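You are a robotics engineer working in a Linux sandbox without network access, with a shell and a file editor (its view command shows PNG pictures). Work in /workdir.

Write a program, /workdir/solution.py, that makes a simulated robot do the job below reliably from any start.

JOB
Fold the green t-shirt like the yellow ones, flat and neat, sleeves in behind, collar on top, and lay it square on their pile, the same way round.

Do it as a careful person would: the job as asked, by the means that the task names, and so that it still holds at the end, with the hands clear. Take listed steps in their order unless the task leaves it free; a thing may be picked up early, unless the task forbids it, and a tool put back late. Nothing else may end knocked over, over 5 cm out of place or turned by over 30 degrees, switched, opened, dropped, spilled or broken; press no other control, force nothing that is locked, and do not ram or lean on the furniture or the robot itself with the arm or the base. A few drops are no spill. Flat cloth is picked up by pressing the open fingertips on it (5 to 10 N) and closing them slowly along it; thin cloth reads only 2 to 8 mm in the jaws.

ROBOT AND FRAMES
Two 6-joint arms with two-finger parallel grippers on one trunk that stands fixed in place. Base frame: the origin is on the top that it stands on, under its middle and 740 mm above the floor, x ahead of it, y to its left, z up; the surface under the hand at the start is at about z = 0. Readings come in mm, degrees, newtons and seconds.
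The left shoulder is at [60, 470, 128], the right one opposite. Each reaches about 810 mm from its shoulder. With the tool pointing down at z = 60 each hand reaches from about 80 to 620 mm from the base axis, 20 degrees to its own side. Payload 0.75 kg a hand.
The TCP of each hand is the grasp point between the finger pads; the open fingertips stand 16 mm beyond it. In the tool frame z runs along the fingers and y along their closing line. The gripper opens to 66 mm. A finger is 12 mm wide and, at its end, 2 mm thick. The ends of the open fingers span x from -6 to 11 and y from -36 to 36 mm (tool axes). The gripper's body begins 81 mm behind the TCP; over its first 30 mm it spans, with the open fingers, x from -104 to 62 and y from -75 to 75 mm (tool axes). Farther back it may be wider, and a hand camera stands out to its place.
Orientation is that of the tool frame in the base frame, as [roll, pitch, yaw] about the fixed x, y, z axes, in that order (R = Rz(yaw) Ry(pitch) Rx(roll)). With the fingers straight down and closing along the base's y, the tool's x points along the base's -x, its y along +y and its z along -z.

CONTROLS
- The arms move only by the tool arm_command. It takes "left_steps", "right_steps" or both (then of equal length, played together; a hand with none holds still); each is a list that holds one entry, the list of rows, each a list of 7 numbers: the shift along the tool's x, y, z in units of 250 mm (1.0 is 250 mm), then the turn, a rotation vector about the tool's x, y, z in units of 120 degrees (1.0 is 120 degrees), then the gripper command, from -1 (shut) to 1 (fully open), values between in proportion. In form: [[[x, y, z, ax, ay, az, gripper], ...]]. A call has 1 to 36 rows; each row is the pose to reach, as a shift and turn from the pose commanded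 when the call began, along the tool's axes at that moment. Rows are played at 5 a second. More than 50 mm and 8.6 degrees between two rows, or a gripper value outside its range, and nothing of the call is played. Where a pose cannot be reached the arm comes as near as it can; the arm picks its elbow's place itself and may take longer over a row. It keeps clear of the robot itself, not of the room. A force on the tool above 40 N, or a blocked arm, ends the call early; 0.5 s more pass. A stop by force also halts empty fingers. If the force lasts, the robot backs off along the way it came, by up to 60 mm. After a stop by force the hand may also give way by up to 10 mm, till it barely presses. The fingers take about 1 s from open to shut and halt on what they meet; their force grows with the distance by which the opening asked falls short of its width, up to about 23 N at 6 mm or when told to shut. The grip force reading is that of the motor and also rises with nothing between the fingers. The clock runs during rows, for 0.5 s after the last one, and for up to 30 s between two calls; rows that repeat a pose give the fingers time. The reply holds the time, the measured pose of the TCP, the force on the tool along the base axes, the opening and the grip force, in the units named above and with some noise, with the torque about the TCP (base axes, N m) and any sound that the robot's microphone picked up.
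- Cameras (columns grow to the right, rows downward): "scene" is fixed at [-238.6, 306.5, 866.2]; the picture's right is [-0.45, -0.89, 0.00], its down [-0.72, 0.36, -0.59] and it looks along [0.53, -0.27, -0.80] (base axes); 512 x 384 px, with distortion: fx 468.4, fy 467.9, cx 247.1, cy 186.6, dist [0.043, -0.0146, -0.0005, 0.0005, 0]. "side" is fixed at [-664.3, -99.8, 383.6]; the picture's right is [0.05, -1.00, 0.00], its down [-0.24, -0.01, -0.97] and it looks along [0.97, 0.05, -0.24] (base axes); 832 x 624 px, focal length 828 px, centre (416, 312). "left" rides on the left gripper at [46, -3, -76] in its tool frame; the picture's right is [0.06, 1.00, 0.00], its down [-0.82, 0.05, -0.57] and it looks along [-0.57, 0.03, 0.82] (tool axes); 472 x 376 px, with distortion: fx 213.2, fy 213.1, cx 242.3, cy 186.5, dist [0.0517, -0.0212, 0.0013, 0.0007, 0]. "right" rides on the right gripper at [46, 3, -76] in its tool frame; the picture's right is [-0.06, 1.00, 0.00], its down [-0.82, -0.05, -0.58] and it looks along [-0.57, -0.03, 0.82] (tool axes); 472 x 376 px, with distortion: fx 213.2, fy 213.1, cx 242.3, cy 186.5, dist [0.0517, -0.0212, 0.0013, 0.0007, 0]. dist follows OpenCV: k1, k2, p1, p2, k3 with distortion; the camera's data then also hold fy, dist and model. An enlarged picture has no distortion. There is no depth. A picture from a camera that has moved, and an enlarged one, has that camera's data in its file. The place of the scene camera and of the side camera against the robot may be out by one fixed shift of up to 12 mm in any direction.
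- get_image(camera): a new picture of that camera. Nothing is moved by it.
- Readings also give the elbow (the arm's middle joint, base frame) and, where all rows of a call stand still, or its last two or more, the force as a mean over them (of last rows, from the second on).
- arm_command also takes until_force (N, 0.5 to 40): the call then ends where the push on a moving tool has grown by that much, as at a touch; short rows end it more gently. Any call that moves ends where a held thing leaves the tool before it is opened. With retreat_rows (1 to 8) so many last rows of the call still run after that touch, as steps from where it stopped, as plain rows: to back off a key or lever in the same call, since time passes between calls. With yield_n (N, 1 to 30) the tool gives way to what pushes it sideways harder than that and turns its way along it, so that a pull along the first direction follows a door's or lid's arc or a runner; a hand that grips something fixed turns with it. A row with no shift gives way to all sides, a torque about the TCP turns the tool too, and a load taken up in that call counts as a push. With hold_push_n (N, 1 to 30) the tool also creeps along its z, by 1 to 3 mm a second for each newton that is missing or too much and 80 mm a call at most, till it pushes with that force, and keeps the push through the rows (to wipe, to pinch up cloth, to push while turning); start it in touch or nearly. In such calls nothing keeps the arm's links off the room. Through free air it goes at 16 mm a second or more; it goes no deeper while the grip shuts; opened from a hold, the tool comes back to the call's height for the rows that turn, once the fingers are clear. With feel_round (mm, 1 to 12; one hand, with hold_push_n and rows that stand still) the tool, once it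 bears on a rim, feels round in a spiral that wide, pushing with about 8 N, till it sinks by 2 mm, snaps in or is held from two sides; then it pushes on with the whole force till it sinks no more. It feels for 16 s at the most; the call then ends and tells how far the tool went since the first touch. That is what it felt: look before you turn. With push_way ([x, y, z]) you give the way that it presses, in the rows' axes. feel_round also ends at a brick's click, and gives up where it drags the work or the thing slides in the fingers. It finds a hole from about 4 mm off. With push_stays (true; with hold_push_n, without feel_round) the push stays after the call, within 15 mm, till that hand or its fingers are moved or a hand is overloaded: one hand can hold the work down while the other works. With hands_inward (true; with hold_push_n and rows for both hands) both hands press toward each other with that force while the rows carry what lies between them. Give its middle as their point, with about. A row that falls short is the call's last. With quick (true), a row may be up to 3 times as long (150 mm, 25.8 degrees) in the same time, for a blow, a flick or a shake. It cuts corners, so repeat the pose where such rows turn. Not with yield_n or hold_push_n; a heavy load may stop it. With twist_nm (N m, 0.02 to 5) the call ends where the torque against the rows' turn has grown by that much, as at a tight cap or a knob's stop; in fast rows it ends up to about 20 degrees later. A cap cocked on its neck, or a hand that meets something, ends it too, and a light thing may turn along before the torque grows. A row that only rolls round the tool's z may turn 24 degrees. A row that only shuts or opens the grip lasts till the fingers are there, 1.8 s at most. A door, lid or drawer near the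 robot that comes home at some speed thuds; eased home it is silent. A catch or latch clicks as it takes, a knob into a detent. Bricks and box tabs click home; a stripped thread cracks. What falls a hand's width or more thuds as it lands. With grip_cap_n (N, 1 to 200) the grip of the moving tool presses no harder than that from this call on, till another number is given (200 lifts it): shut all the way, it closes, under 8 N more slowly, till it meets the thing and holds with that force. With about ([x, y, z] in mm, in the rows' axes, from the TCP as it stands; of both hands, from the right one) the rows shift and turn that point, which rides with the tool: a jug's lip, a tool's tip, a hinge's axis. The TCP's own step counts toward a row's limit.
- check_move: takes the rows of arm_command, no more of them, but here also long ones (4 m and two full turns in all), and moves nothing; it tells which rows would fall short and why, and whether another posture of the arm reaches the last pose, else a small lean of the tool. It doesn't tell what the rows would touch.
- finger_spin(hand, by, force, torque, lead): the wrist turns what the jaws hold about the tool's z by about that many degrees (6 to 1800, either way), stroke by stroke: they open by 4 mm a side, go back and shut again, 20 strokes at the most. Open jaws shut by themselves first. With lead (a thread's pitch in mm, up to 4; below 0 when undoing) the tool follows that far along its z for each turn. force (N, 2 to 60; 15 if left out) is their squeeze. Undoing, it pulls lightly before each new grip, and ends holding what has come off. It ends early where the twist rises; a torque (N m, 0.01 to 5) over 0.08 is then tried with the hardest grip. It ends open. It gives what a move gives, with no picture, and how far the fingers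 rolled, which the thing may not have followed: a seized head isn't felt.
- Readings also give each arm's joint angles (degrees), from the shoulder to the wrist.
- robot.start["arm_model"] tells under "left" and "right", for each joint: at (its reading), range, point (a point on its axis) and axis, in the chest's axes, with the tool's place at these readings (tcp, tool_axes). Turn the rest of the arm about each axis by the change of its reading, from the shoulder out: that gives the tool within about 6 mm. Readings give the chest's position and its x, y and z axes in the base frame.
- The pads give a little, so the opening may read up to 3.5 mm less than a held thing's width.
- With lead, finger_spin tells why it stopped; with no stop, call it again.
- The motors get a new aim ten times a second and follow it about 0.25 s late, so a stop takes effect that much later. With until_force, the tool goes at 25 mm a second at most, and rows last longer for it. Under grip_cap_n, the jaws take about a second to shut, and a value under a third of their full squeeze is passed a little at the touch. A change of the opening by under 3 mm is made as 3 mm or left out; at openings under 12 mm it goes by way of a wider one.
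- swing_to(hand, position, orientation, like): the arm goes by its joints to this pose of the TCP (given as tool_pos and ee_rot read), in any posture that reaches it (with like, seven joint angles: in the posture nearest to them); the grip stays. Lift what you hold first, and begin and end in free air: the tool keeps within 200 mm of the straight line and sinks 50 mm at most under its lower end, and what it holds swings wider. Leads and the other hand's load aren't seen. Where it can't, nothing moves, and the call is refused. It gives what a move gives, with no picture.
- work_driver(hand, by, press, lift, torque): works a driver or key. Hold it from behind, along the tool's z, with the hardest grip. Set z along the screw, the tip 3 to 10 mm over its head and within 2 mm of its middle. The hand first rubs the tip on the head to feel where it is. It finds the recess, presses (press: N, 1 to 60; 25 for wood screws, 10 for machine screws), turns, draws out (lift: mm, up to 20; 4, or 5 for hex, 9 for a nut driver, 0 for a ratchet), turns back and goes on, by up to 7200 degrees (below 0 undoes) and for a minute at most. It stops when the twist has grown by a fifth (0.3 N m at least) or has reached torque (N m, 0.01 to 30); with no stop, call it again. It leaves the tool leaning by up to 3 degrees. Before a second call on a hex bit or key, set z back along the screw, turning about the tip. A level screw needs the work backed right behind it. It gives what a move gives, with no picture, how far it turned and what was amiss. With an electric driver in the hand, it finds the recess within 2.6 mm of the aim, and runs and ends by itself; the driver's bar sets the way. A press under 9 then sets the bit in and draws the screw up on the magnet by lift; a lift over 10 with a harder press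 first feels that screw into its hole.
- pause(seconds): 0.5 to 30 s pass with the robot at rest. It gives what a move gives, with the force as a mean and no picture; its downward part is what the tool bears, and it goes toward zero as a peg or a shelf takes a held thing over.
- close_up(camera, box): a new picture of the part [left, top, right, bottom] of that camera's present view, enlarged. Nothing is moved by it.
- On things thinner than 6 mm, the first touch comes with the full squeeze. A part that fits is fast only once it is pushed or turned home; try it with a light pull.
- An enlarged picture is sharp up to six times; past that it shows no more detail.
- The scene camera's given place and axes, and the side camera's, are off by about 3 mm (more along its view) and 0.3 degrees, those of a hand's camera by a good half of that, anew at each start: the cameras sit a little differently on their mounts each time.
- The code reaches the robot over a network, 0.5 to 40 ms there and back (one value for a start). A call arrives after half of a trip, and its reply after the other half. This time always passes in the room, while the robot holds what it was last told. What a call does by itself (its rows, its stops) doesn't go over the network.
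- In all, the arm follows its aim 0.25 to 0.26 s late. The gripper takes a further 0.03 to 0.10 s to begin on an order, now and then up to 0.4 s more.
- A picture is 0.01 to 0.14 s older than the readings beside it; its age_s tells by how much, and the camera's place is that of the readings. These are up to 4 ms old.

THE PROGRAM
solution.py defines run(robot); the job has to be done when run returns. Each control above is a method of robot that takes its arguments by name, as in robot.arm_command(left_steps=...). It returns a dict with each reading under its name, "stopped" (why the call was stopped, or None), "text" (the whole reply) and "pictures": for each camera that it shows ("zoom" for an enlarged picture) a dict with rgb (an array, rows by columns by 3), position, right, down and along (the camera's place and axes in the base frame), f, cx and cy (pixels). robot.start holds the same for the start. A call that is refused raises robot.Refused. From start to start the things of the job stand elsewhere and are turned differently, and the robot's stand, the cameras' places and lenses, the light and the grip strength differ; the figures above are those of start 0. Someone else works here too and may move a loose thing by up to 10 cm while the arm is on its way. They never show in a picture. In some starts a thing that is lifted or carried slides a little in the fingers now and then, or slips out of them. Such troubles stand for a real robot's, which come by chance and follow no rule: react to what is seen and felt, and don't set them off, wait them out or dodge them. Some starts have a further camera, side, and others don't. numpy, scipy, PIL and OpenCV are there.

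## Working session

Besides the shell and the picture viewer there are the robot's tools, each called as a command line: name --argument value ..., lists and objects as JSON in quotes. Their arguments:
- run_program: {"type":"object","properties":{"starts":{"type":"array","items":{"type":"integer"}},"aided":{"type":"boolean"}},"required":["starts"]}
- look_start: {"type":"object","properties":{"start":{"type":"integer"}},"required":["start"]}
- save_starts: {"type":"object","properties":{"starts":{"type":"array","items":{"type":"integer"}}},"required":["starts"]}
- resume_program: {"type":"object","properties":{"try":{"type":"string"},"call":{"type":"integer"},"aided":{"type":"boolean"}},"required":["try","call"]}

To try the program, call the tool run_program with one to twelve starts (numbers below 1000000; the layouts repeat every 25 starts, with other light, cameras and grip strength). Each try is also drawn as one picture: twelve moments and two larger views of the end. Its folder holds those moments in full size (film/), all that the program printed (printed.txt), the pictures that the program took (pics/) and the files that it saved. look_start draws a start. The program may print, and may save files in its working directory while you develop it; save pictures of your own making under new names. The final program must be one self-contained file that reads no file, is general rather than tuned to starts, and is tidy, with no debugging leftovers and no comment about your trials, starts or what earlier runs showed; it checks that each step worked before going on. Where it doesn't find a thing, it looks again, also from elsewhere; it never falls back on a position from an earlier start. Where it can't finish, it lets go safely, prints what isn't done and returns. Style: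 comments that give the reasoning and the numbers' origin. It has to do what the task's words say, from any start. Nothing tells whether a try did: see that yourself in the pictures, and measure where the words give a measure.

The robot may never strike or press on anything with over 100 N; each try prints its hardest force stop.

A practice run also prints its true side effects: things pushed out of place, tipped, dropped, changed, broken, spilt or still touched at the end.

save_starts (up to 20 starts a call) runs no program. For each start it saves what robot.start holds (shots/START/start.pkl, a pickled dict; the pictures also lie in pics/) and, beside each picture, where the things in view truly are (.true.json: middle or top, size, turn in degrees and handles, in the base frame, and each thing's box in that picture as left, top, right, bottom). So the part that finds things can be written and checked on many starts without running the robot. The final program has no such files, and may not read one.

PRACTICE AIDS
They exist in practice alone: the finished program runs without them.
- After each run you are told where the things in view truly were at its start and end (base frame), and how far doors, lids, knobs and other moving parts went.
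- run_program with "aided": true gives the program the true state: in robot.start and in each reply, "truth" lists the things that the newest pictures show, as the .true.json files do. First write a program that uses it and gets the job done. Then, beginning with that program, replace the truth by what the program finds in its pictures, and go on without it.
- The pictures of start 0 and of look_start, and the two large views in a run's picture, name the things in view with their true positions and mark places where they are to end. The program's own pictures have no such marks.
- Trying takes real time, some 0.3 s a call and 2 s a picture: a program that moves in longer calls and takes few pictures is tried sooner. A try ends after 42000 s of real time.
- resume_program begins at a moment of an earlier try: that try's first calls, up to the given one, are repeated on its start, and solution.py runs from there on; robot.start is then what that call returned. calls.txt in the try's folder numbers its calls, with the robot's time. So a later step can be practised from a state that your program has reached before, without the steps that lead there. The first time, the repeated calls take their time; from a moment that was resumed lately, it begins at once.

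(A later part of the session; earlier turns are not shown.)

View /workdir/view/a.jpg

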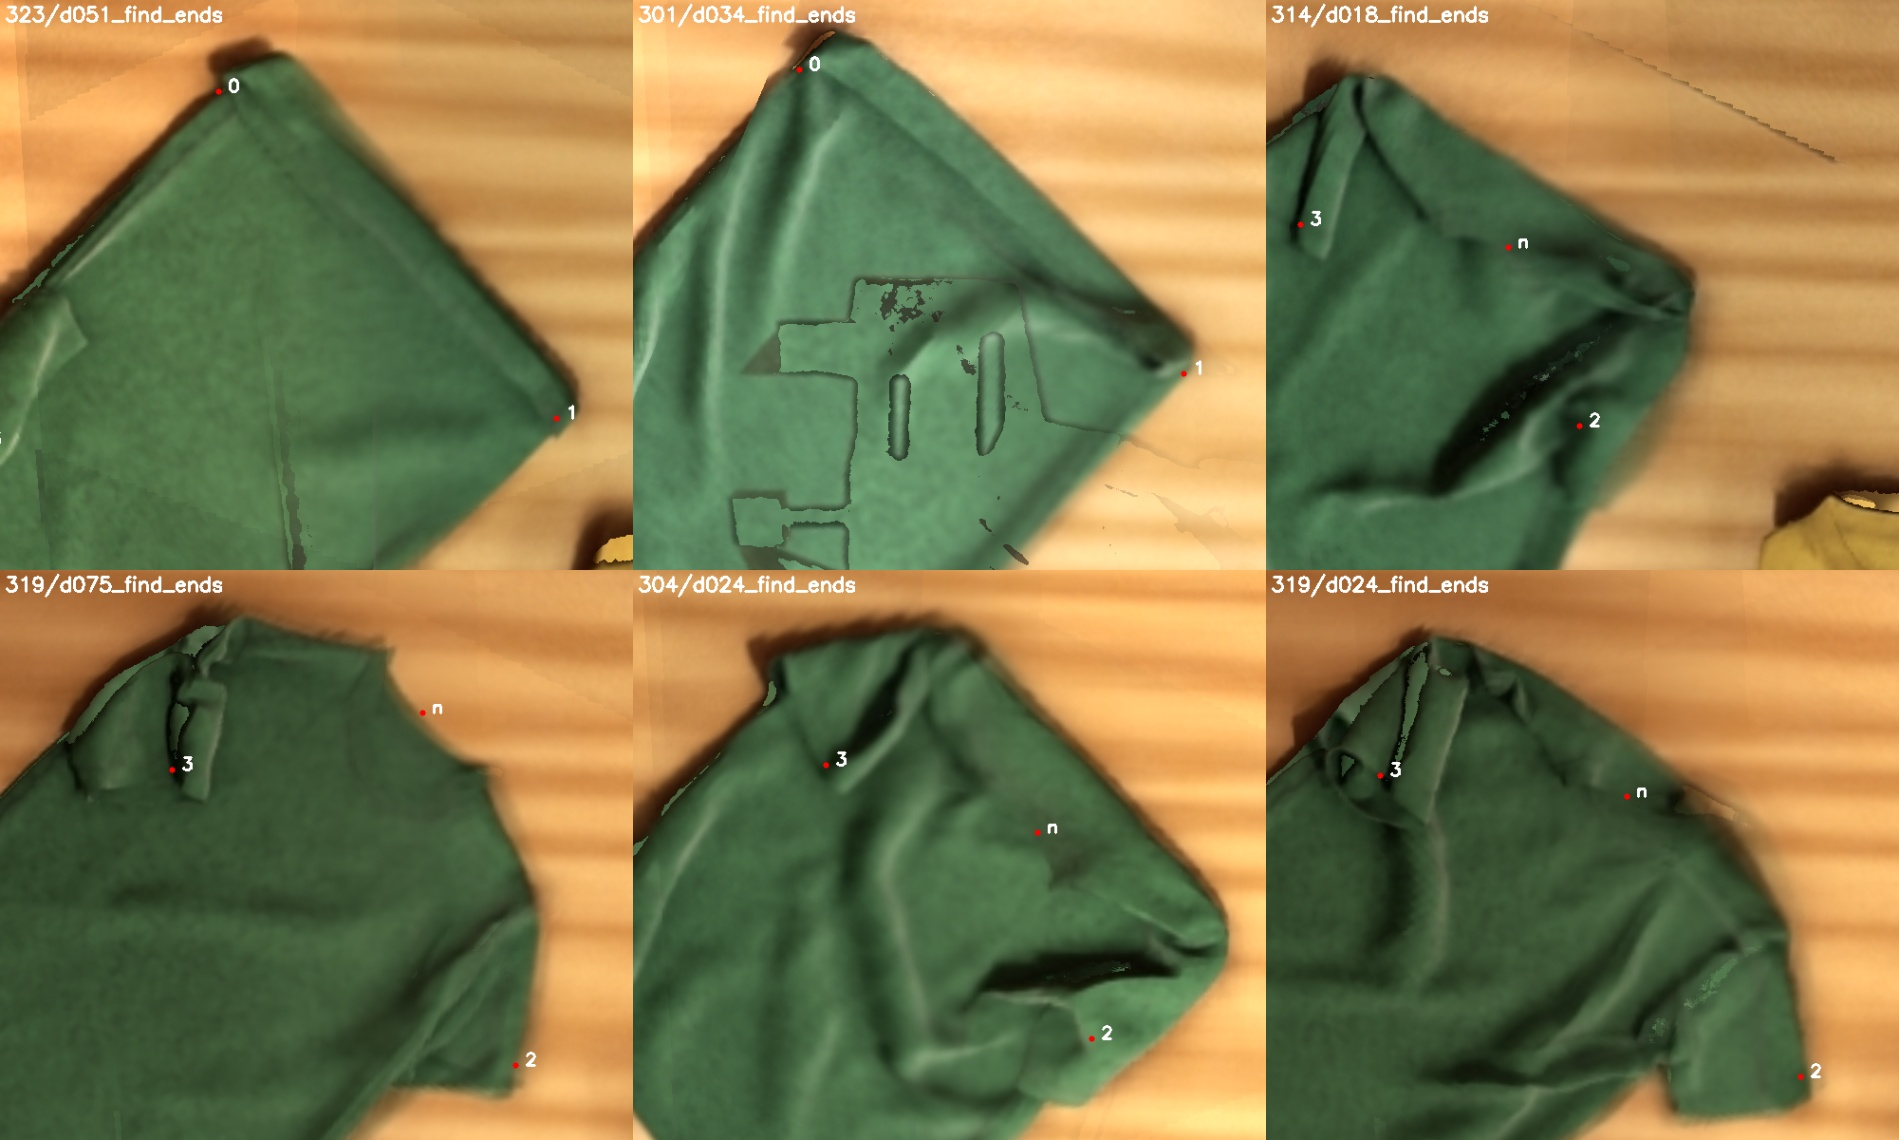

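```bash
cd /workdir; ls; wc -l src/*.py dev/*.py; cat src/a_head.py src/c_arms.py
```

```text
dev
exp
old
pics
runs
shots
solution.py
src
start0
tools
view
   68 src/a_head.py
   72 src/b_kin.py
  132 src/c_arms.py
  161 src/d_view.py
  175 src/e_see.py
   88 src/f_room.py
  256 src/g_skills.py
  113 src/h_shirt.py
  267 src/i_job.py
   24 dev/aided1.py
   89 dev/hooks.py
    9 dev/var1.py
   13 dev/var2.py
   13 dev/var3.py
 1480 total
"""Fold the green t-shirt like the yellow ones and lay it on their pile.

Units: mm, degrees, base frame.
"""
import contextlib
import itertools

import cv2
import numpy as np
from scipy import ndimage, optimize, special
from scipy.spatial.transform import Rotation as Rot

HANDS = L, R = 'left', 'right'
SIDE, OTHER = {L: 1, R: -1}, {L: R, R: L}


class Setback(Exception):
    """A step did not work; the shirt has to be looked at anew."""


class Blocked(Setback):
    """A move was not begun, because it is out of reach or its way is not free."""


def unit(degrees):
    return np.array([np.cos(np.radians(degrees)), np.sin(np.radians(degrees))])


def heading(v):
    return float(np.degrees(np.arctan2(v[1], v[0])))


def wrap(degrees, period=360):
    return (degrees + period / 2) % period - period / 2


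def norm(v):
    return np.linalg.norm(v, axis=-1)


def at(xy, z):
    return np.array([xy[0], xy[1], z], float)


def placed(points, origin, turn):
    """Plane points, turned about zero and then shifted to origin."""
    c, s = unit(turn)
    return np.asarray(points, float) @ np.array([[c, s], [-s, c]]) + origin



def along(points, spacing=8.):
    """Evenly spread points on a line through the given ones."""
    return np.vstack([np.linspace(a, b, int(norm(np.subtract(b, a)) / spacing) + 1, endpoint=False)
                      for a, b in zip(points, points[1:])])


class Lie:
    """How a thing lies: the origin and heading of its own frame on the table."""

    def __init__(self, origin, turn):
        self.origin, self.turn = origin, turn

    def world(self, points):
        return placed(points, self.origin, self.turn)

    def own(self, points):
        return placed(points - self.origin, 0, -self.turn)

# -------------------------------------------------------------------- moving
GRIP = 20.    # N; asked for as a force, the grip is as firm on a thin wad as on a thick one


class Pose:
    """Where a hand's fingertips are to be, its yaw and lean (see tool_axes), and its opening."""

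    def __init__(self, tip, yaw, lean=(0, 0), opening=OPEN):
        self.tip, self.lean = np.array(tip, float), np.array(lean, float)
        self.yaw, self.opening = yaw, opening

    def but(self, **changes):
        return Pose(**{**vars(self), **changes})

    def moved(self, xy=(0, 0), z=0., **changes):
        return self.but(tip=self.tip + at(xy, z), **changes)

    def toward(self, other, part):
        return Pose(**{k: v + (vars(other)[k] - v) * part for k, v in vars(self).items()})


class Arms:
    """Moves the hands through poses of the base frame and keeps track of what was commanded."""

    def __init__(self, robot):
        self.robot, self.reading = robot, robot.start
        self.offsets, self.room = {h: np.zeros(6) for h in HANDS}, None
        self.commanded = {h: self.read_pose(h) for h in HANDS}
        self.pose = {h: Pose(self.tip(h), heading(-self.commanded[h][1][:2, 0]), opening=self.width(h))
                     for h in HANDS}

    def read_pose(self, hand):
        return (np.array(self.reading[hand + '_tool_pos'], float),
                Rot.from_euler('xyz', self.reading[hand + '_ee_rot'], degrees=True).as_matrix())

    def tip(self, hand):
        """Where the fingertips truly are: the reading, corrected by the joints' offsets."""
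        q = joint_angles(hand, self.reading)
        tcp, axes = forward(hand, q + self.offsets[hand])
        return self.read_pose(hand)[0] + tcp - forward(hand, q)[0] + FINGERTIP * axes[:, 2]

    def width(self, hand):
        return self.reading[hand + '_gripper_width']

    def holds(self, hand):
        """Empty jaws shut to 0.0; the thinnest pinch of cloth reads over a millimetre."""
        return self.pose[hand].opening == 0 and self.width(hand) > 0.6

    def body(self, hand):
        return body(hand, joint_angles(hand, self.reading) + self.offsets[hand])

    def clearance(self, bodies):
        gaps = [self.room.clearance(balls) for balls in bodies.values()] if self.room else []
        return min([gap_between(*bodies.values())] + gaps)

    def joints_for(self, hand, pose, most_tilt=130):
        """Joint readings for a pose. High or far poses are reached by tilting the tool outward."""
        upright, across = tool_axes(pose.yaw, pose.lean), at(unit(azimuth(hand, pose.tip) - 90), 0)
        swing = turned(np.eye(3), 3 * across)
        axes = upright
        for _ in range(0, most_tilt + 1, 3):
            q = inverse(hand, pose.tip - FINGERTIP * axes[:, 2], axes)
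            if q is not None and in_reach(q - self.offsets[hand]):
                return q - self.offsets[hand]
            axes = swing @ axes
        return None

    def move(self, *legs, step=45.):
        """Go through the legs (hand -> Pose; 'step' -> mm a row) on straight lines, both hands at once."""
        hands = [h for h in HANDS if any(h in leg for leg in legs)]
        if not hands:
            return
        now, aims = dict(self.pose), []
        for leg in legs:
            end = {h: leg.get(h, now[h]) for h in hands}
            count = max(max(norm(end[h].tip - now[h].tip) / leg.get('step', step),
                            norm(at(end[h].lean - now[h].lean, end[h].yaw - now[h].yaw)) / 7.5)
                        for h in hands)
            count = max(int(np.ceil(count)), 1)
            aims += [{h: now[h].toward(end[h], k / count) for h in hands} for k in range(1, count + 1)]
            now = end
        rows = self.rows_for(aims)
        for first in range(0, len(rows), 36):
            self.play(rows[first:first + 36])

    def rows_for(self, aims):
        """hand -> (TCP, axes, Pose) for each row, with rows added where a step would be too long."""
        rows, last = [], dict(self.commanded)
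        bodies = {h: self.body(h) for h in HANDS}
        # A hand that is already too close to something may still move away from it.
        least = min(self.clearance(bodies) - 5, -5)
        for aim in aims:
            goal = {}
            for hand, pose in aim.items():
                q = self.joints_for(hand, pose)
                if q is None:
                    raise Blocked(f'the {hand} hand cannot reach {pose.tip.round()}')
                goal[hand], bodies[hand] = forward(hand, q), body(hand, q + self.offsets[hand])
            if self.clearance(bodies) < least:
                raise Blocked('the way of a hand is not free')
            shift = {h: goal[h][0] - last[h][0] for h in aim}
            turn = {h: Rot.from_matrix(goal[h][1] @ last[h][1].T).as_rotvec(degrees=True) for h in aim}
            count = 1 + int(max(max(norm(shift[h]) / 49.5, norm(turn[h]) / 8.5) for h in aim))
            for part in np.arange(1, count + 1) / count:
                rows.append({h: (last[h][0] + part * shift[h], turned(last[h][1], part * turn[h]), aim[h])
                             for h in aim})
            last = goal
        return rows

    def play(self, rows):
        steps = {}
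        for hand in rows[0]:
            origin, frame = self.commanded[hand]
            steps[hand + '_steps'] = [[
                [*map(float, frame.T @ (pos - origin) / 250),
                 *map(float, Rot.from_matrix(frame.T @ axes).as_rotvec(degrees=True) / 120),
                 float(np.clip(2 * pose.opening / OPEN - 1, -1, 1))]
                for pos, axes, pose in (row[hand] for row in rows)]]
        self.reading = self.robot.arm_command(**steps, grip_cap_n=GRIP)
        # Lag and friction leave a hand up to 30 mm off its aim; more than that is a row that fell short.
        short = ('out of reach' in self.reading['text']
                 or max(norm(self.read_pose(h)[0] - rows[-1][h][0]) for h in rows[0]) > 45)
        if not (self.reading['stopped'] or short):
            for hand, (pos, axes, pose) in rows[-1].items():
                self.commanded[hand], self.pose[hand] = (pos, axes), pose
            return
        reached = min(rows, key=lambda row: sum(norm(self.read_pose(h)[0] - row[h][0]) for h in row))
        for hand in reached:
            self.commanded[hand] = self.read_pose(hand)
            self.pose[hand] = reached[hand][2].but(tip=self.tip(hand))
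        raise Setback(self.reading['stopped'] or 'a hand fell short of its aim')
```

```bash
cd /workdir; cat src/g_skills.py src/h_shirt.py
```

```text
# -------------------------------------------------------------------- skills
# Fingertips (x, y, z), yaw and lean of the right hand; the left one mirrors it. The tour shows
# wall and table from varied wrist angles, for the calibration. From the first lookout a hand sees
# the table under it and, between its fingers, the middle; from the second it sees the middle whole.
TOUR = [(380, -170, 190, 45, 0), (330, -130, 160, 75, 20), (190, -210, 280, 140, 0),
        (190, -220, 290, 65, 0), (350, -300, 290, -5, 0), (340, -230, 300, 40, 0)]
LOOKOUTS = [(380, -300, 330, 90, 0), (380, -240, 350, 90, 22)]
# The leans to choose from for a hand that holds cloth; x is away from its shoulder.
LEANS = np.array([(0, 0)] + [size * unit(way) for size in range(15, 110, 15)
                             for way in range(0, 360, 30) if size <= 60 or unit(way)[0] > .4])
CLOTH = 4.       # thickness of the shirt lying flat, back and front together
PRESS = 6.       # the arm gives about 1.5 N a mm, so aiming this far under the cloth presses with 9 N
JAWS = 30.       # opening for a pinch: it takes in a corner and little else
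ROOMY = 25.      # a gap that leaves room for the arms' lag and for the cameras' error


def mirrored(hand, x, y, z, yaw, lean):
    return Pose((x, -y * SIDE[hand], z), -yaw * SIDE[hand], lean * unit(-yaw * SIDE[hand]))


def green_mask(views, height=CLOTH):
    """The map of the shirt. A hand that hides a part of it may cut it into patches."""
    mask = largest(fuse(views, greenness, height) > 0, share=.1)
    if mask.sum() * CELL ** 2 < 50 ** 2:
        raise Setback('the green shirt is not in view')
    return mask


def crowding(gap):
    """The cost of a gap: nothing where it is roomy, steeply more as it closes."""
    return (np.maximum(ROOMY - gap, 0) / 8) ** 2 + 10 * np.maximum(3 - gap, 0)


class Skills:
    """Looking, pinching, carrying and letting go."""

    def __init__(self, robot):
        self.robot, self.arms, self.errors = robot, Arms(robot), {}
        self.room, self.views = None, []

    def pictures(self, *cameras):
        views = []
        for camera in cameras:
            picture = self.robot.get_image(camera=camera)['pictures'][camera]
            views.append(View(camera, picture, self.arms.reading))
            if camera in self.errors:
                views[-1].correct(self.errors[camera])
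        return views

    def go(self, poses):
        """Take empty hands to poses: straight, or by a detour, or one after the other.

        The still row at the end lets the arms settle, for a picture is older than its readings.
        """
        now = {h: self.arms.pose[h] for h in poses}
        up = {h: p.moved(z=max(120 - p.tip[2], 0)) for h, p in now.items()}
        ahead = {h: p.but(tip=np.maximum(p.tip, (240, -np.inf, 200))) for h, p in now.items()}
        back = {h: p.moved(-110 * unit(azimuth(h, p.tip))) for h, p in up.items()}
        routes = [[up, poses], [up, ahead, poses], [back, poses]]
        routes += [[{h: via[h]} for h in order for via in (detour, poses)]
                   for detour in (up, ahead, back) for order in itertools.permutations(poses)]
        for route in routes:
            with contextlib.suppress(Blocked):
                return self.arms.move(*route, poses)
        raise Blocked('a hand finds no free way')

    def view_from(self, poses):
        self.go(poses)
        return self.pictures(*poses)

    def get_bearings(self):
        """Calibrate the hands and their cameras, and find wall, basket and pile."""
        views = []
        for stop in TOUR + LOOKOUTS:
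            views += self.view_from({h: mirrored(h, *stop) for h in HANDS})
        views += self.pictures('scene')
        # The wall stands about a finger's width behind the table's edge.
        errors, agreeing = calibrate(views, far_edge(views) + 15)
        if agreeing < 100:
            raise Setback('the cameras do not agree with each other')
        self.errors = errors
        self.arms.offsets = {h: errors[h][6:] for h in HANDS}
        self.room = self.arms.room = Room(views)
        self.views = views

    def free_hands(self):
        return [h for h in HANDS if self.arms.pose[h].opening > 0]

    def rest(self, *hands):
        home = {h: mirrored(h, *LOOKOUTS[0]) for h in hands}
        self.go({h: p for h, p in home.items() if norm(p.tip - self.arms.pose[h].tip) > 1})

    def survey(self):
        """Look at the table with the free hands."""
        hands = self.free_hands()
        self.rest(*hands)
        self.views = self.pictures('scene', *hands)
        self.views += self.view_from({h: mirrored(h, *LOOKOUTS[1]) for h in hands})

    def look_at(self, hand, xy, distance=330.):
        """A picture that has this point amid its clear band, as steep as the arm can make it."""
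        yaw = azimuth(hand, xy)
        for lean in range(0, 60, 5):
            # The camera is 92 mm behind the fingertips and 46 mm beside them; the band
            # above the fingers has its middle 10 degrees ahead of the tool's axis.
            camera = at(xy, 0) - distance * tool_axes(yaw, (lean + 10) * unit(yaw))[:, 2]
            pose = Pose(camera + tool_axes(yaw, lean * unit(yaw)) @ (-46, 0, 92), yaw, lean * unit(yaw))
            if self.arms.joints_for(hand, pose, 0) is not None:
                with contextlib.suppress(Blocked):
                    return self.view_from({hand: pose})
        return []

    def postures(self, hand, tip, yaw, opening):
        """Poses in which to pinch at tip, as (cost, pose, body), best first.

        The jaws should close across yaw. Leaning about their closing line keeps both tips on the
        cloth and adds reach; turning off yaw does too, and both make room for the other hand.
        """
        found, straight = [], azimuth(hand, tip)
        for turn, lean in itertools.product(range(-180, 180, 15), range(-30, 60, 10)):
            off, twist = wrap(turn, 180), wrap(yaw + turn - straight)
            if abs(twist) > 150 or abs(off) > 60:
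                continue
            pose = Pose(tip, straight + twist, lean * unit(straight + twist), opening)
            joints = [self.arms.joints_for(hand, pose.moved(z=z), 0) for z in (20, -10)]
            if all(q is not None for q in joints):
                balls = body(hand, joints[1] + self.arms.offsets[hand])
                cost = (off / 20) ** 2 + (lean / 25) ** 2 + (twist / 100) ** 2
                found.append((cost + crowding(self.room.clearance(balls) + 10), pose, balls))
        if not found:
            raise Blocked(f'the {hand} hand cannot reach {np.round(tip)}')
        return sorted(found, key=lambda option: option[0])[:30]

    def aim(self, finders, jaws, height):
        """The best poses for the finders' points that keep the two hands clear of each other."""
        mask = green_mask(self.views, height)
        found = {h: find(mask) for h, find in finders.items()}
        options = [self.postures(h, at(found[h][0], self.room.ground(found[h][0])), found[h][1], jaws)
                   if h in found else [(0, None, self.arms.body(h))] for h in HANDS]
        pair = min(itertools.product(*options),
                   key=lambda p: p[0][0] + p[1][0] + crowding(gap_between(p[0][2], p[1][2])))
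        return {h: option[1] for h, option in zip(HANDS, pair) if h in found}

    def pinch(self, finders, jaws=JAWS, height=CLOTH):
        """Pinch the cloth. A finder (one for each hand) gives a point and a yaw from the shirt's map."""
        for harder in (0, 2, 4):
            # A last look from close by sharpens the aim, and shows if the shirt was moved meanwhile.
            planned = self.aim(finders, jaws, height)
            self.views += self.view_from({h: p.moved(-1.8 * p.lean, 130, opening=OPEN)
                                          for h, p in planned.items()})
            self.nip(self.aim(finders, jaws, height), PRESS + harder)
            finders = {h: find for h, find in finders.items() if not self.arms.holds(h)}
            if not finders:
                return
            self.release(*finders)
            self.survey()
        raise Setback('the cloth could not be pinched')

    def nip(self, poses, press):
        """Press the open fingertips on the cloth, shut them along it and lift it a little."""
        arms = self.arms
        arms.move({h: p.moved(z=55) for h, p in poses.items()},
                  {'step': 20, **{h: p.moved(z=16) for h, p in poses.items()}})
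        # Friction holds each hand some millimetres off its aim, and will do so again on the way down.
        poses = {h: p.moved(np.clip(p.tip - arms.tip(h), -8, 8)[:2], -2) for h, p in poses.items()}
        arms.move({'step': 9, **poses})
        poses = {h: p.but(tip=at(p.tip, arms.tip(h)[2] - press)) for h, p in poses.items()}
        shut = {h: p.but(opening=0) for h, p in poses.items()}
        lifted = {'step': 15, **{h: p.moved(z=40) for h, p in shut.items()}}
        try:
            arms.move(poses, shut, shut, lifted)
        except Setback as stop:
            # A pleat that gives way between the closing jaws is taken for a thing that has been lost.
            if 'left the tool' not in str(stop):
                raise
            arms.move(shut, lifted)

    def leanings(self, hand, pose):
        """The leans with which a hand reaches a pose: the poses, their costs and their bodies."""
        found = []
        for lean in placed(LEANS, 0, azimuth(hand, pose.tip)):
            q = self.arms.joints_for(hand, pose.but(lean=lean), 0)
            if q is not None:
                balls = body(hand, q + self.arms.offsets[hand])
                cost = (norm(lean) / 35) ** 2 + (q[3] / 70) ** 2 + crowding(self.room.clearance(balls))
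                found.append((pose.but(lean=lean), cost, balls))
        if not found:
            raise Blocked(f'the {hand} hand cannot reach {pose.tip.round()}')
        return list(zip(*found))

    def path_through(self, stations):
        """Poses at most 150 mm apart through the stations. The jaws turn as the cloth does."""
        def facing(tips):
            return heading(tips[L] - tips[R]) if len(tips) == 2 else azimuth(*next(iter(tips.items())))

        path = [{h: self.arms.pose[h] for h in stations[0]}]
        for station in stations:
            start = {h: p.tip for h, p in path[-1].items()}
            count = 1 + int(max(norm(station[h] - start[h]) for h in start) / 150)
            for part in np.arange(1, count + 1) / count:
                tips = {h: start[h] + part * (station[h] - start[h]) for h in start}
                turn = wrap(facing(tips) - facing({h: p.tip for h, p in path[-1].items()}))
                # The wrist rolls 175 degrees either way; leaning may use up the last 35 of them.
                path.append({h: p.but(tip=tips[h], yaw=np.clip(p.yaw + turn, azimuth(h, tips[h]) - 140,
                                                               azimuth(h, tips[h]) + 140))
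                             for h, p in path[-1].items()})
        return path[1:]

    def guide(self, *stations, step=40.):
        """Take the held cloth through stations (hand -> fingertips), and check that it is still held.

        Each hand in turn gets the cheapest smooth run of leans that keeps it clear of the other.
        """
        hands, path = list(stations[0]), self.path_through(stations)
        options = {h: [self.leanings(h, poses[h]) for poses in path] for h in hands}
        bodies = {h: [None if h in hands else self.arms.body(h)] * len(path) for h in HANDS}
        for hand in hands + hands[:-1]:
            total, leans, came_from = np.zeros(1), [self.arms.pose[hand].lean], []
            for (poses, costs, balls), other in zip(options[hand], bodies[OTHER[hand]]):
                before, leans = leans, np.array([p.lean for p in poses])
                steps = total + (norm(leans[:, None] - before) / 22) ** 2
                came_from.append(steps.argmin(1))
                total = steps.min(1) + costs + [crowding(gap_between(b, other)) if other else 0 for b in balls]
            best = total.argmin()
            for n in reversed(range(len(path))):
                path[n][hand], _, bodies[hand][n] = (column[best] for column in options[hand][n])
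                best = came_from[n][best]
        self.arms.move(*path, step=step)
        for hand in hands:
            if not self.arms.holds(hand):
                raise Setback(f'the {hand} hand has lost the cloth')

    def carry(self, aims):
        """Take both hands up to the aims, rising first so that the cloth is not dragged over things.

        They turn about their middle, which keeps the cloth spread between them.
        """
        now, stations = {h: self.arms.pose[h].tip for h in HANDS}, []
        middles = np.array([(tips[L] + tips[R])[:2] / 2 for tips in (now, aims)])
        spans = np.array([(tips[L] - tips[R])[:2] for tips in (now, aims)])
        turn = wrap(heading(spans[1]) - heading(spans[0]))
        for part, rise in ((.1, .35), (.35, .75), (.7, .95), (1, 1)):
            middle = middles[0] + part * (middles[1] - middles[0])
            half = unit(heading(spans[0]) + part * turn) * np.interp(part, (0, 1), norm(spans)) / 2
            stations.append({h: at(middle + SIDE[h] * half, now[h][2] + rise * (aims[h] - now[h])[2])
                             for h in HANDS})
        self.guide(*stations, step=45)

    def release(self, *hands):
        """Make up for the way that friction has cost, open, and rise slowly so that the cloth drops off."""
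        arms = self.arms
        there = {h: arms.pose[h].moved(np.clip(arms.pose[h].tip - arms.tip(h), -8, 8)[:2]) for h in hands}
        opened = {h: p.but(opening=max(JAWS, p.opening)) for h, p in there.items()}
        arms.move(there, opened, {'step': 20, **{h: p.moved(-.5 * p.lean, 40) for h, p in opened.items()}})


# ----------------------------------------------------------------- the shirt
# Its own frame: a runs from the hem to the collar, b to the left of that. The left half of its
# outline was measured on the shirt lying flat.
HEM, ARMPIT, CUFF, SLEEVE = np.array([(0., 156.), (250., 156.), (238., 197.), (312., 247.)])
SEAM, COLLAR_TIP, NAPE = np.array([(380., 152.), (423., 52.), (411., 20.)])
MIRROR = np.array([1, -1])
INSET = 14.    # an edge or corner is pinched this far in
# Stretches of the outline by which the shirt is recognised. Each has the cloth on its right.
HEM_RIM = np.array([(120, -HEM[1]), HEM * MIRROR, HEM, (120, HEM[1])])
NECK_RIM = np.array([(400, 105), COLLAR_TIP, NAPE, NAPE * MIRROR, COLLAR_TIP * MIRROR, (400, -105)])
SLEEVE_RIM = np.vstack([CUFF, SLEEVE, SEAM, NECK_RIM[1:-1]])
FITS = 4.8    # mm; a rim that is there is missed by less on average, the best other place by more


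def other_side(rim):
    return rim[::-1] * MIRROR


def below_shoulder(b):
    """The point to pinch on the shoulder line, so far from the shirt's middle."""
    return np.array([np.interp(b, (COLLAR_TIP[1], SEAM[1]), (COLLAR_TIP[0], SEAM[0])) - INSET - 1, b])


def probes(rim):
    """Points 5 mm outside and inside of a rim, and their signed distances from the cloth's edge."""
    points = along(rim)
    ahead = np.diff(np.vstack([points, rim[-1]]), axis=0)
    outward = placed(ahead / norm(ahead)[:, None], 0, 90)
    return np.vstack([points + 5 * outward, points - 5 * outward]), np.repeat((5, -5), len(points))


class Match(Lie):
    """The lie, near a given one, that puts a rim on the mask's outline; miss is its mean miss in mm."""

    def __init__(self, mask, rim, near):
        distance, (points, expected) = signed_distance(mask), probes(rim)
        middle = points.mean(0)

        def misses(x):
            return lookup(distance, placed(points - middle, x[:2], x[2] / 2)) - expected

        x = np.r_[near.world(middle), near.turn * 2]    # a degree moves the rim by about 2 mm
        for scale in (15, 3):
            x = optimize.least_squares(misses, x, loss='cauchy', f_scale=scale, diff_step=1e-3).x
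        super().__init__(placed(-middle, x[:2], x[2] / 2), wrap(x[2] / 2))
        self.rim, self.miss = rim, np.minimum(abs(misses(x)), 20).mean()

    def finder(self, point, yaw=0.):
        """A finder for this point of the shirt's own frame; it keeps the point INSET inside the edge."""
        def find(mask):
            now = Match(mask, self.rim, self)
            if now.miss > FITS + 2:
                raise Setback('the shirt no longer lies as it did')
            line = spots(abs(signed_distance(mask) + INSET) < .6 * CELL)
            return line[norm(line - now.world(point)).argmin()], now.turn + yaw
        return find


def recognise(mask, *rims):
    """The best match of one of these rims anywhere on the mask's outline, or None if none fits."""
    distance, outline, options = signed_distance(mask), outline_of(mask), []
    for rim in rims:
        (points, expected), anchor = probes(rim), rim[len(rim) // 2]
        for turn in range(0, 360, 5):
            found = lookup(distance, outline[:, None] + placed(points[::3] - anchor, 0, turn))
            miss = np.minimum(abs(found - expected[::3]), 20).mean(1)
            options.append((miss.min(), rim, Lie(outline[miss.argmin()] - placed(anchor, 0, turn), turn)))
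    _, rim, lie = min(options, key=lambda option: option[0])
    match = Match(mask, rim, lie)
    return match if match.miss < FITS else None


def corner_toward(direction, near, radius):
    """A finder for the cloth's outermost corner toward a heading, within radius of a point."""
    def find(mask):
        points, outline = spots(mask), outline_of(mask)
        close = outline[norm(outline - near) < radius]
        if len(close) < 8:
            raise Setback('a corner of the shirt is not where it should be')
        reach = close @ unit(direction)
        tip = close[(reach > reach.max() - CELL) & (norm(close - close[reach.argmax()]) < 12)].mean(0)
        outward = heading(tip - points[norm(points - tip) < 30].mean(0))
        return tip - INSET * unit(outward), outward
    return find


def edges(mask, lie, stations):
    """The least and the greatest b of the cloth at each of these values of a."""
    across = np.arange(-300., 300)
    on = lookup(np.float32(mask), lie.world(plane(stations, across, 0)[..., :2].reshape(-1, len(across), 2))) > .5
    return across[on.argmax(1)], across[::-1][on[:, ::-1].argmax(1)]


def neckline(view, lie, height):
    """How much darker it is inside the front's neckline than on its ribbing, or None if that is hidden.

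    The front is cut out about 60 mm deep; the back has only a flat band there.
    """
    steps = []
    for depth in (50, 56, 62, 68):
        b = np.linspace(-.9, .9, 41)
        arc = np.c_[COLLAR_TIP[0] - depth * (1 - abs(b) ** 2.3), COLLAR_TIP[1] * b]
        outward = placed(np.gradient(arc, axis=0), 0, 90)
        outward /= norm(outward)[:, None]
        bands = lie.world(arc + np.arange(-12, 13, 2)[:, None, None] * outward)
        rgb, seen = view.sample(np.dstack([bands, np.full(bands.shape[:2], height)]))
        if (seen & (rgb[..., 1] >= rgb[..., 0])).mean() < .9:
            return None
        light = np.log(rgb[..., 1] + 5).mean(1)
        steps.append(light[-5:].mean() - light[:5].mean())
    return max(steps)
```

```bash
cd /workdir; cat src/i_job.py
```

```text
# ------------------------------------------------------------------- the job
# This cloth is limp: whatever lies outside the line between the two hands flops over. So each hold
# lays open what the next one needs: one corner, two far corners, the shoulders, the line of a fold.
HIGH = 545.        # the shirt hangs free from any of its points
STRETCH = 12.      # friction keeps two hands about this much closer than they are told to be
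DIAGONAL = norm(SLEEVE - HEM * MIRROR) - 2 * INSET + STRETCH
TAPER = 5.         # the folded strip is this much narrower a side at the hem, which is to be hidden
LOOP = 8.          # cloth that each half of a fold's round takes up
WAD = 10.          # cloth between the fingertips and the crest of the fold that they hold
STRIP = 10.        # height of the strip's edges
TURNING = 150.
LEAD = 82.
CLOSING = 90.
PEEL = 0.
EDGE_IN = 17.
GRIP_B = 130.


class Folder(Skills):
    """The steps of the job. Each ends in a state that it has checked, or raises Setback."""

    def take_corner(self):
        """Pinch the corner that sticks out farthest; gives the hand that has it."""
        # Seen from aside, a bulge of a heap seems to stick out beyond it: look from above.
        middle = spots(largest(green_mask(self.views))).mean(0)
        self.views += self.look_at(L if middle[1] > 0 else R, middle)
        mask = largest(green_mask(self.views))
        outline, middle = outline_of(mask), spots(mask).mean(0)
        within = {h: self.room.access(h, outline) > -10 for h in HANDS}
        out = norm(outline - middle) * (within[L] | within[R])
        if not out.any():
            raise Setback('the shirt is out of reach')
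        hand, corner = L if within[L][out.argmax()] else R, outline[out.argmax()]
        self.rest(OTHER[hand])
        self.pinch({hand: corner_toward(heading(corner - middle), corner, 35)})
        return hand

    def trail(self, hand):
        """Let the shirt hang from one hand, then draw its lowest end out on the table."""
        lie = self.room.place(np.array([(-40, -70), (220, -70), (220, 70), (-40, 70)]),
                              [(hand, (0, 0), 590), (OTHER[hand], (0, 0), REACH), (hand, (330, 0), REACH)],
                              SIDE[hand] * np.arange(90, 151, 15))
        tip = self.arms.pose[hand].tip
        self.guide({hand: at(tip, 130)}, {hand: np.maximum(tip, (170, -np.inf, 330))},
                   {hand: at(lie.world((-20, 0)), HIGH)}, step=48)
        self.guide({hand: at(lie.world((330, 0)), 260)}, step=35)
        return lie

    def take_far_corners(self, hand):
        """From a hold with one hand to two far-apart corners in both.

        Wherever a shirt is held, a corner hangs lowest; from a corner, it is an opposite one.
        """
        for _ in range(3):
            lie = self.trail(hand)
            self.survey()
            # To the scene camera, the part that still hangs would seem to lie beyond the lowest end.
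            self.views = [view for view in self.views if view.camera in HANDS]
            self.pinch({OTHER[hand]: corner_toward(lie.turn + 180, lie.origin, 260)})
            # A dragged cloth that rises to a hand is longer than its span by 0.7 of that rise.
            held = self.arms.pose[hand].tip
            if norm((held - self.arms.pose[OTHER[hand]].tip)[:2]) + .7 * held[2] > DIAGONAL - 60:
                return
            self.guide({hand: at(held, 60)})
            self.release(hand)
            self.rest(hand)
            hand = OTHER[hand]
        raise Setback('no two corners of the shirt were found')

    def lay(self, span, depth, outline, visits, headings):
        """Let the shirt hang that deep between the hands, and lay it down moving away from the robot.

        The hands go 65 mm farther than it is deep, so it is dragged smooth. Outline and visits (see
        Room.place) count from the middle between the hands where they end, x being their way.
        """
        ends = {h: np.array([0, SIDE[h] * span / 2]) for h in HANDS}
        starts = {h: ends[h] - (depth + 65, 0) for h in HANDS}
        visits = visits + [(h, ends[h], LONG_REACH) for h in HANDS]
        lie = self.room.place(np.vstack([outline, other_side(np.array(outline))]), visits, headings,
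                              list(starts.values()))
        self.carry({h: at(lie.world(starts[h]), depth + 45) for h in HANDS})
        self.guide({h: at(lie.world(ends[h]), 15) for h in HANDS}, step=35)
        self.release(*HANDS)

    def lay_diagonal(self):
        """Laid down by two far corners, the shirt lies doubled with its shoulders or its hem open."""
        self.lay(DIAGONAL, 340, [(10, 250), (-230, 170), (-330, 130)],
                 [(h, (-250, -15 * SIDE[h]), REACH) for h in HANDS], range(-30, 31, 5))

    def lay_by(self, end, point, yaw):
        """Take an end of the shirt by a point and its mirror image, and lay the shirt down whole."""
        left = 1 if unit(end.turn)[0] > 0 else -1    # the side of the shirt that lies to the robot's left
        sides = {h: SIDE[h] * left for h in HANDS}
        self.pinch({h: end.finder(point * (1, sides[h]), yaw * sides[h]) for h in HANDS})
        # The pinches have gathered cloth from between the hands, so it needs no more stretching.
        span = np.clip(norm(self.arms.pose[L].tip - self.arms.pose[R].tip), 2 * point[1] - 10, 2 * point[1] + 10)
        depth = max(point[0], COLLAR_TIP[0] - point[0]) + 7
        # The free part of the table runs aslant, from beside the post to beyond the pile.
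        self.lay(span, depth, [(40, 60), (0, 165), (-120, 185), (-depth - 25, 160)],
                 [(R, (5, -100), REACH), (L, (15 - depth, -95), REACH)], range(-50, -9, 5))

    def find_ends(self):
        """The matches of the hem and of the shoulders where they lie open, and whether the shirt is flat."""
        self.survey()
        mask = green_mask(self.views)
        hem = recognise(mask, HEM_RIM)
        if hem:
            neck = Match(mask, NECK_RIM, hem)
            if neck.miss < FITS and norm(neck.world(NAPE) - hem.world(NAPE)) < 40:
                return hem, neck, True
        return hem, recognise(mask, SLEEVE_RIM, other_side(SLEEVE_RIM)), False

    def front_up(self, neck, height=CLOTH):
        """Whether the neckline shows, seen from close by."""
        spot = neck.world((COLLAR_TIP[0] - 40, 0))
        hand = max(HANDS, key=lambda h: self.room.access(h, spot[None])[0])
        self.views += self.look_at(hand, spot, 230)
        self.rest(hand)
        steps = [neckline(view, neck, height) for view in self.views]
        return max([step for step in steps if step is not None], default=0) > .09

    def spread(self):
        """Lay the shirt down by one end after the other, till it lies flat on its back.

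        Each lay puts the held end away from the robot and leaves the other one open near it.
        """
        last = None
        for _ in range(6):
            hem, neck, flat = self.find_ends()
            if flat and self.front_up(neck):
                return hem, neck
            if neck and last != 'shoulders':
                self.lay_by(neck, below_shoulder(GRIP_B), 0)
                last = 'shoulders'
            elif hem and last != 'hem':
                self.lay_by(hem, HEM + (INSET, -INSET), -45)
                last = 'hem'
            else:
                self.take_far_corners(self.take_corner())
                self.lay_diagonal()
                last = None
        raise Setback('the shirt would not lie flat on its back')

    def fold_sides(self, hem, neck):
        """Fold both sides in behind, in one move.

        Lifted by the line of its near fold, the shirt hangs with that side behind it. The other side
        is laid down first, moving away; then the hands turn back and lay the middle on top of it.
        """
        upper = L if neck.turn > 0 else R    # the hand that takes the shoulder
        lower, near = OTHER[upper], np.array([1, SIDE[upper]])
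        edge = {upper: self.room.pile.width / 2, lower: self.room.pile.width / 2 - TAPER}
        held = {upper: below_shoulder(edge[upper] + LOOP), lower: np.array([INSET, edge[lower] + LOOP])}
        self.pinch({upper: neck.finder(held[upper] * near), lower: hem.finder(held[lower] * near)})
        ends = {upper: held[upper][0] + STRETCH / 2, lower: held[lower][0] - STRETCH / 2}
        # Where the fingertips would end if they went on to lay the shirt down whole.
        whole = {h: WAD - 3 * edge[h] - 2 * LOOP for h in HANDS}
        path = [({h: whole[h] + 420 for h in HANDS}, 375), ({h: whole[h] + LEAD for h in HANDS}, TURNING),
                ({h: -.75 * edge[h] for h in HANDS}, 145), ({h: .15 * edge[h] for h in HANDS}, 50),
                ({h: edge[h] - WAD for h in HANDS}, 14)]
        path = [({h: near * (ends[h], b[h]) for h in HANDS}, z) for b, z in path]
        outline = near * [(-10, -130), (-10, 100), (200, 100), (SLEEVE[0], 150), (430, 100), (430, -130)]
        visits = [(h, path[n][0][h], LONG_REACH + 30) for h in HANDS for n in (1, -1)]
        visits += [(h, (200, SIDE[h] * 80), REACH) for h in HANDS]
        lie = self.room.place(outline, visits, SIDE[upper] * np.arange(25, 81, 5), list(path[0][0].values()))
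        stations = [{h: at(lie.world(points[h]), z) for h in HANDS} for points, z in path]
        self.carry(stations[0])
        self.guide(stations[1], step=32)
        self.guide(*stations[2:], step=28)
        self.release(*HANDS)
        return lie

    def find_strip(self, lie):
        """The folded strip's lie, by its edges and the tips of its collar."""
        self.survey()
        mask = green_mask(self.views, STRIP)
        stations = np.arange(30., 380, 10)
        low, high = edges(mask, lie, stations)
        slope, offset = np.polyfit(stations, (low + high) / 2, 1)
        lie = Lie(lie.world((0, offset)), lie.turn + np.degrees(np.arctan(slope)))
        cloth = lie.own(spots(mask))
        collar = cloth[abs(cloth[:, 1]) < 70, 0].max()
        if np.percentile(high - low, 80) > self.room.pile.width + 45:
            raise Setback('the sides did not fold in')
        return Lie(lie.world((collar - COLLAR_TIP[0], 0)), lie.turn)

    def look_at_pile(self):
        """Views of the pile from above, and from the scene camera."""
        pile = self.room.pile
        views = [view for end in (-1, 1)
                 for view in self.look_at(R, pile.middle + end * 50 * unit(azimuth(R, pile.middle)), 400)]
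        self.rest(R)
        return views + self.pictures('scene')

    def stack(self, lie):
        """Lift the strip by the line of its last fold, and lay both halves on the pile, collar on top."""
        pile = self.room.pile = Pile(self.look_at_pile(), self.room.pile)    # it may have been moved
        self.room.update([])
        length = pile.length + 6
        fold = COLLAR_TIP[0] - length - LOOP

        def by_edge(hand):
            def find(mask):
                edge = np.median(edges(mask, lie, fold + np.arange(-30, 31, 10))[hand == L])
                return lie.world((fold, edge - SIDE[hand] * EDGE_IN)), lie.turn + CLOSING
            return find

        self.pinch({h: by_edge(h) for h in HANDS}, 40, STRIP)
        taken = {h: self.arms.pose[h].tip for h in HANDS}
        on_pile, apart = Lie(pile.middle, pile.heading), norm(taken[L] - taken[R]) + STRETCH / 2 * (CLOSING > 0)

        def over(ahead, height):
            return {h: at(on_pile.world((ahead, SIDE[h] * apart / 2)), pile.top + height) for h in HANDS}

        self.guide({h: at(taken[h][:2] + PEEL * unit(lie.turn), length + 25) for h in HANDS}, step=30)
        self.carry(over(length / 2 + 55, length + 25))
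        # The mast can keep the left arm from the pile's near end; the right hand then does the rest.
        for short in range(0, 100, 15):
            with contextlib.suppress(Blocked):
                end = 15 + short - length / 2
                self.guide(over(end + 30, 32), over(end, 24), step=26)
                return self.release(*HANDS)
        raise Blocked('the pile is out of reach')

    def inspect(self):
        self.survey()
        self.views += self.look_at_pile()

    def let_go(self):
        """Put whatever is held down on the free table, and take the hands away."""
        arms = self.arms
        shut = [h for h in HANDS if arms.pose[h].opening == 0]
        lifted = [h for h in shut if arms.holds(h) and arms.pose[h].tip[2] > 110]
        with contextlib.suppress(Setback):
            if len(lifted) == 2:
                self.guide({h: at(arms.pose[h].tip, 80) for h in HANDS})
                lifted = []
        with contextlib.suppress(Setback):
            self.release(*(h for h in shut if h not in lifted[:1]))
        with contextlib.suppress(Setback):
            self.rest(*self.free_hands())
        for hand in lifted[:1]:
            with contextlib.suppress(Setback):
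                spot = self.room.place(np.array([(-150, -150), (150, -150), (150, 150), (-150, 150)]),
                                       [(h, (0, 0), 580) for h in HANDS], [0]).origin
                self.guide({hand: at(spot, 400)}, {hand: at(spot, 70)})
            with contextlib.suppress(Setback):
                self.release(hand)
                self.rest(hand)


def run(robot):
    folder = Folder(robot)
    folder.get_bearings()
    for attempt in range(ATTEMPTS):
        try:
            folder.stack(folder.find_strip(folder.fold_sides(*folder.spread())))
            folder.inspect()
            return
        except Setback as setback:
            print(f'Setback: {setback}')
            folder.let_go()


ATTEMPTS = 3
```

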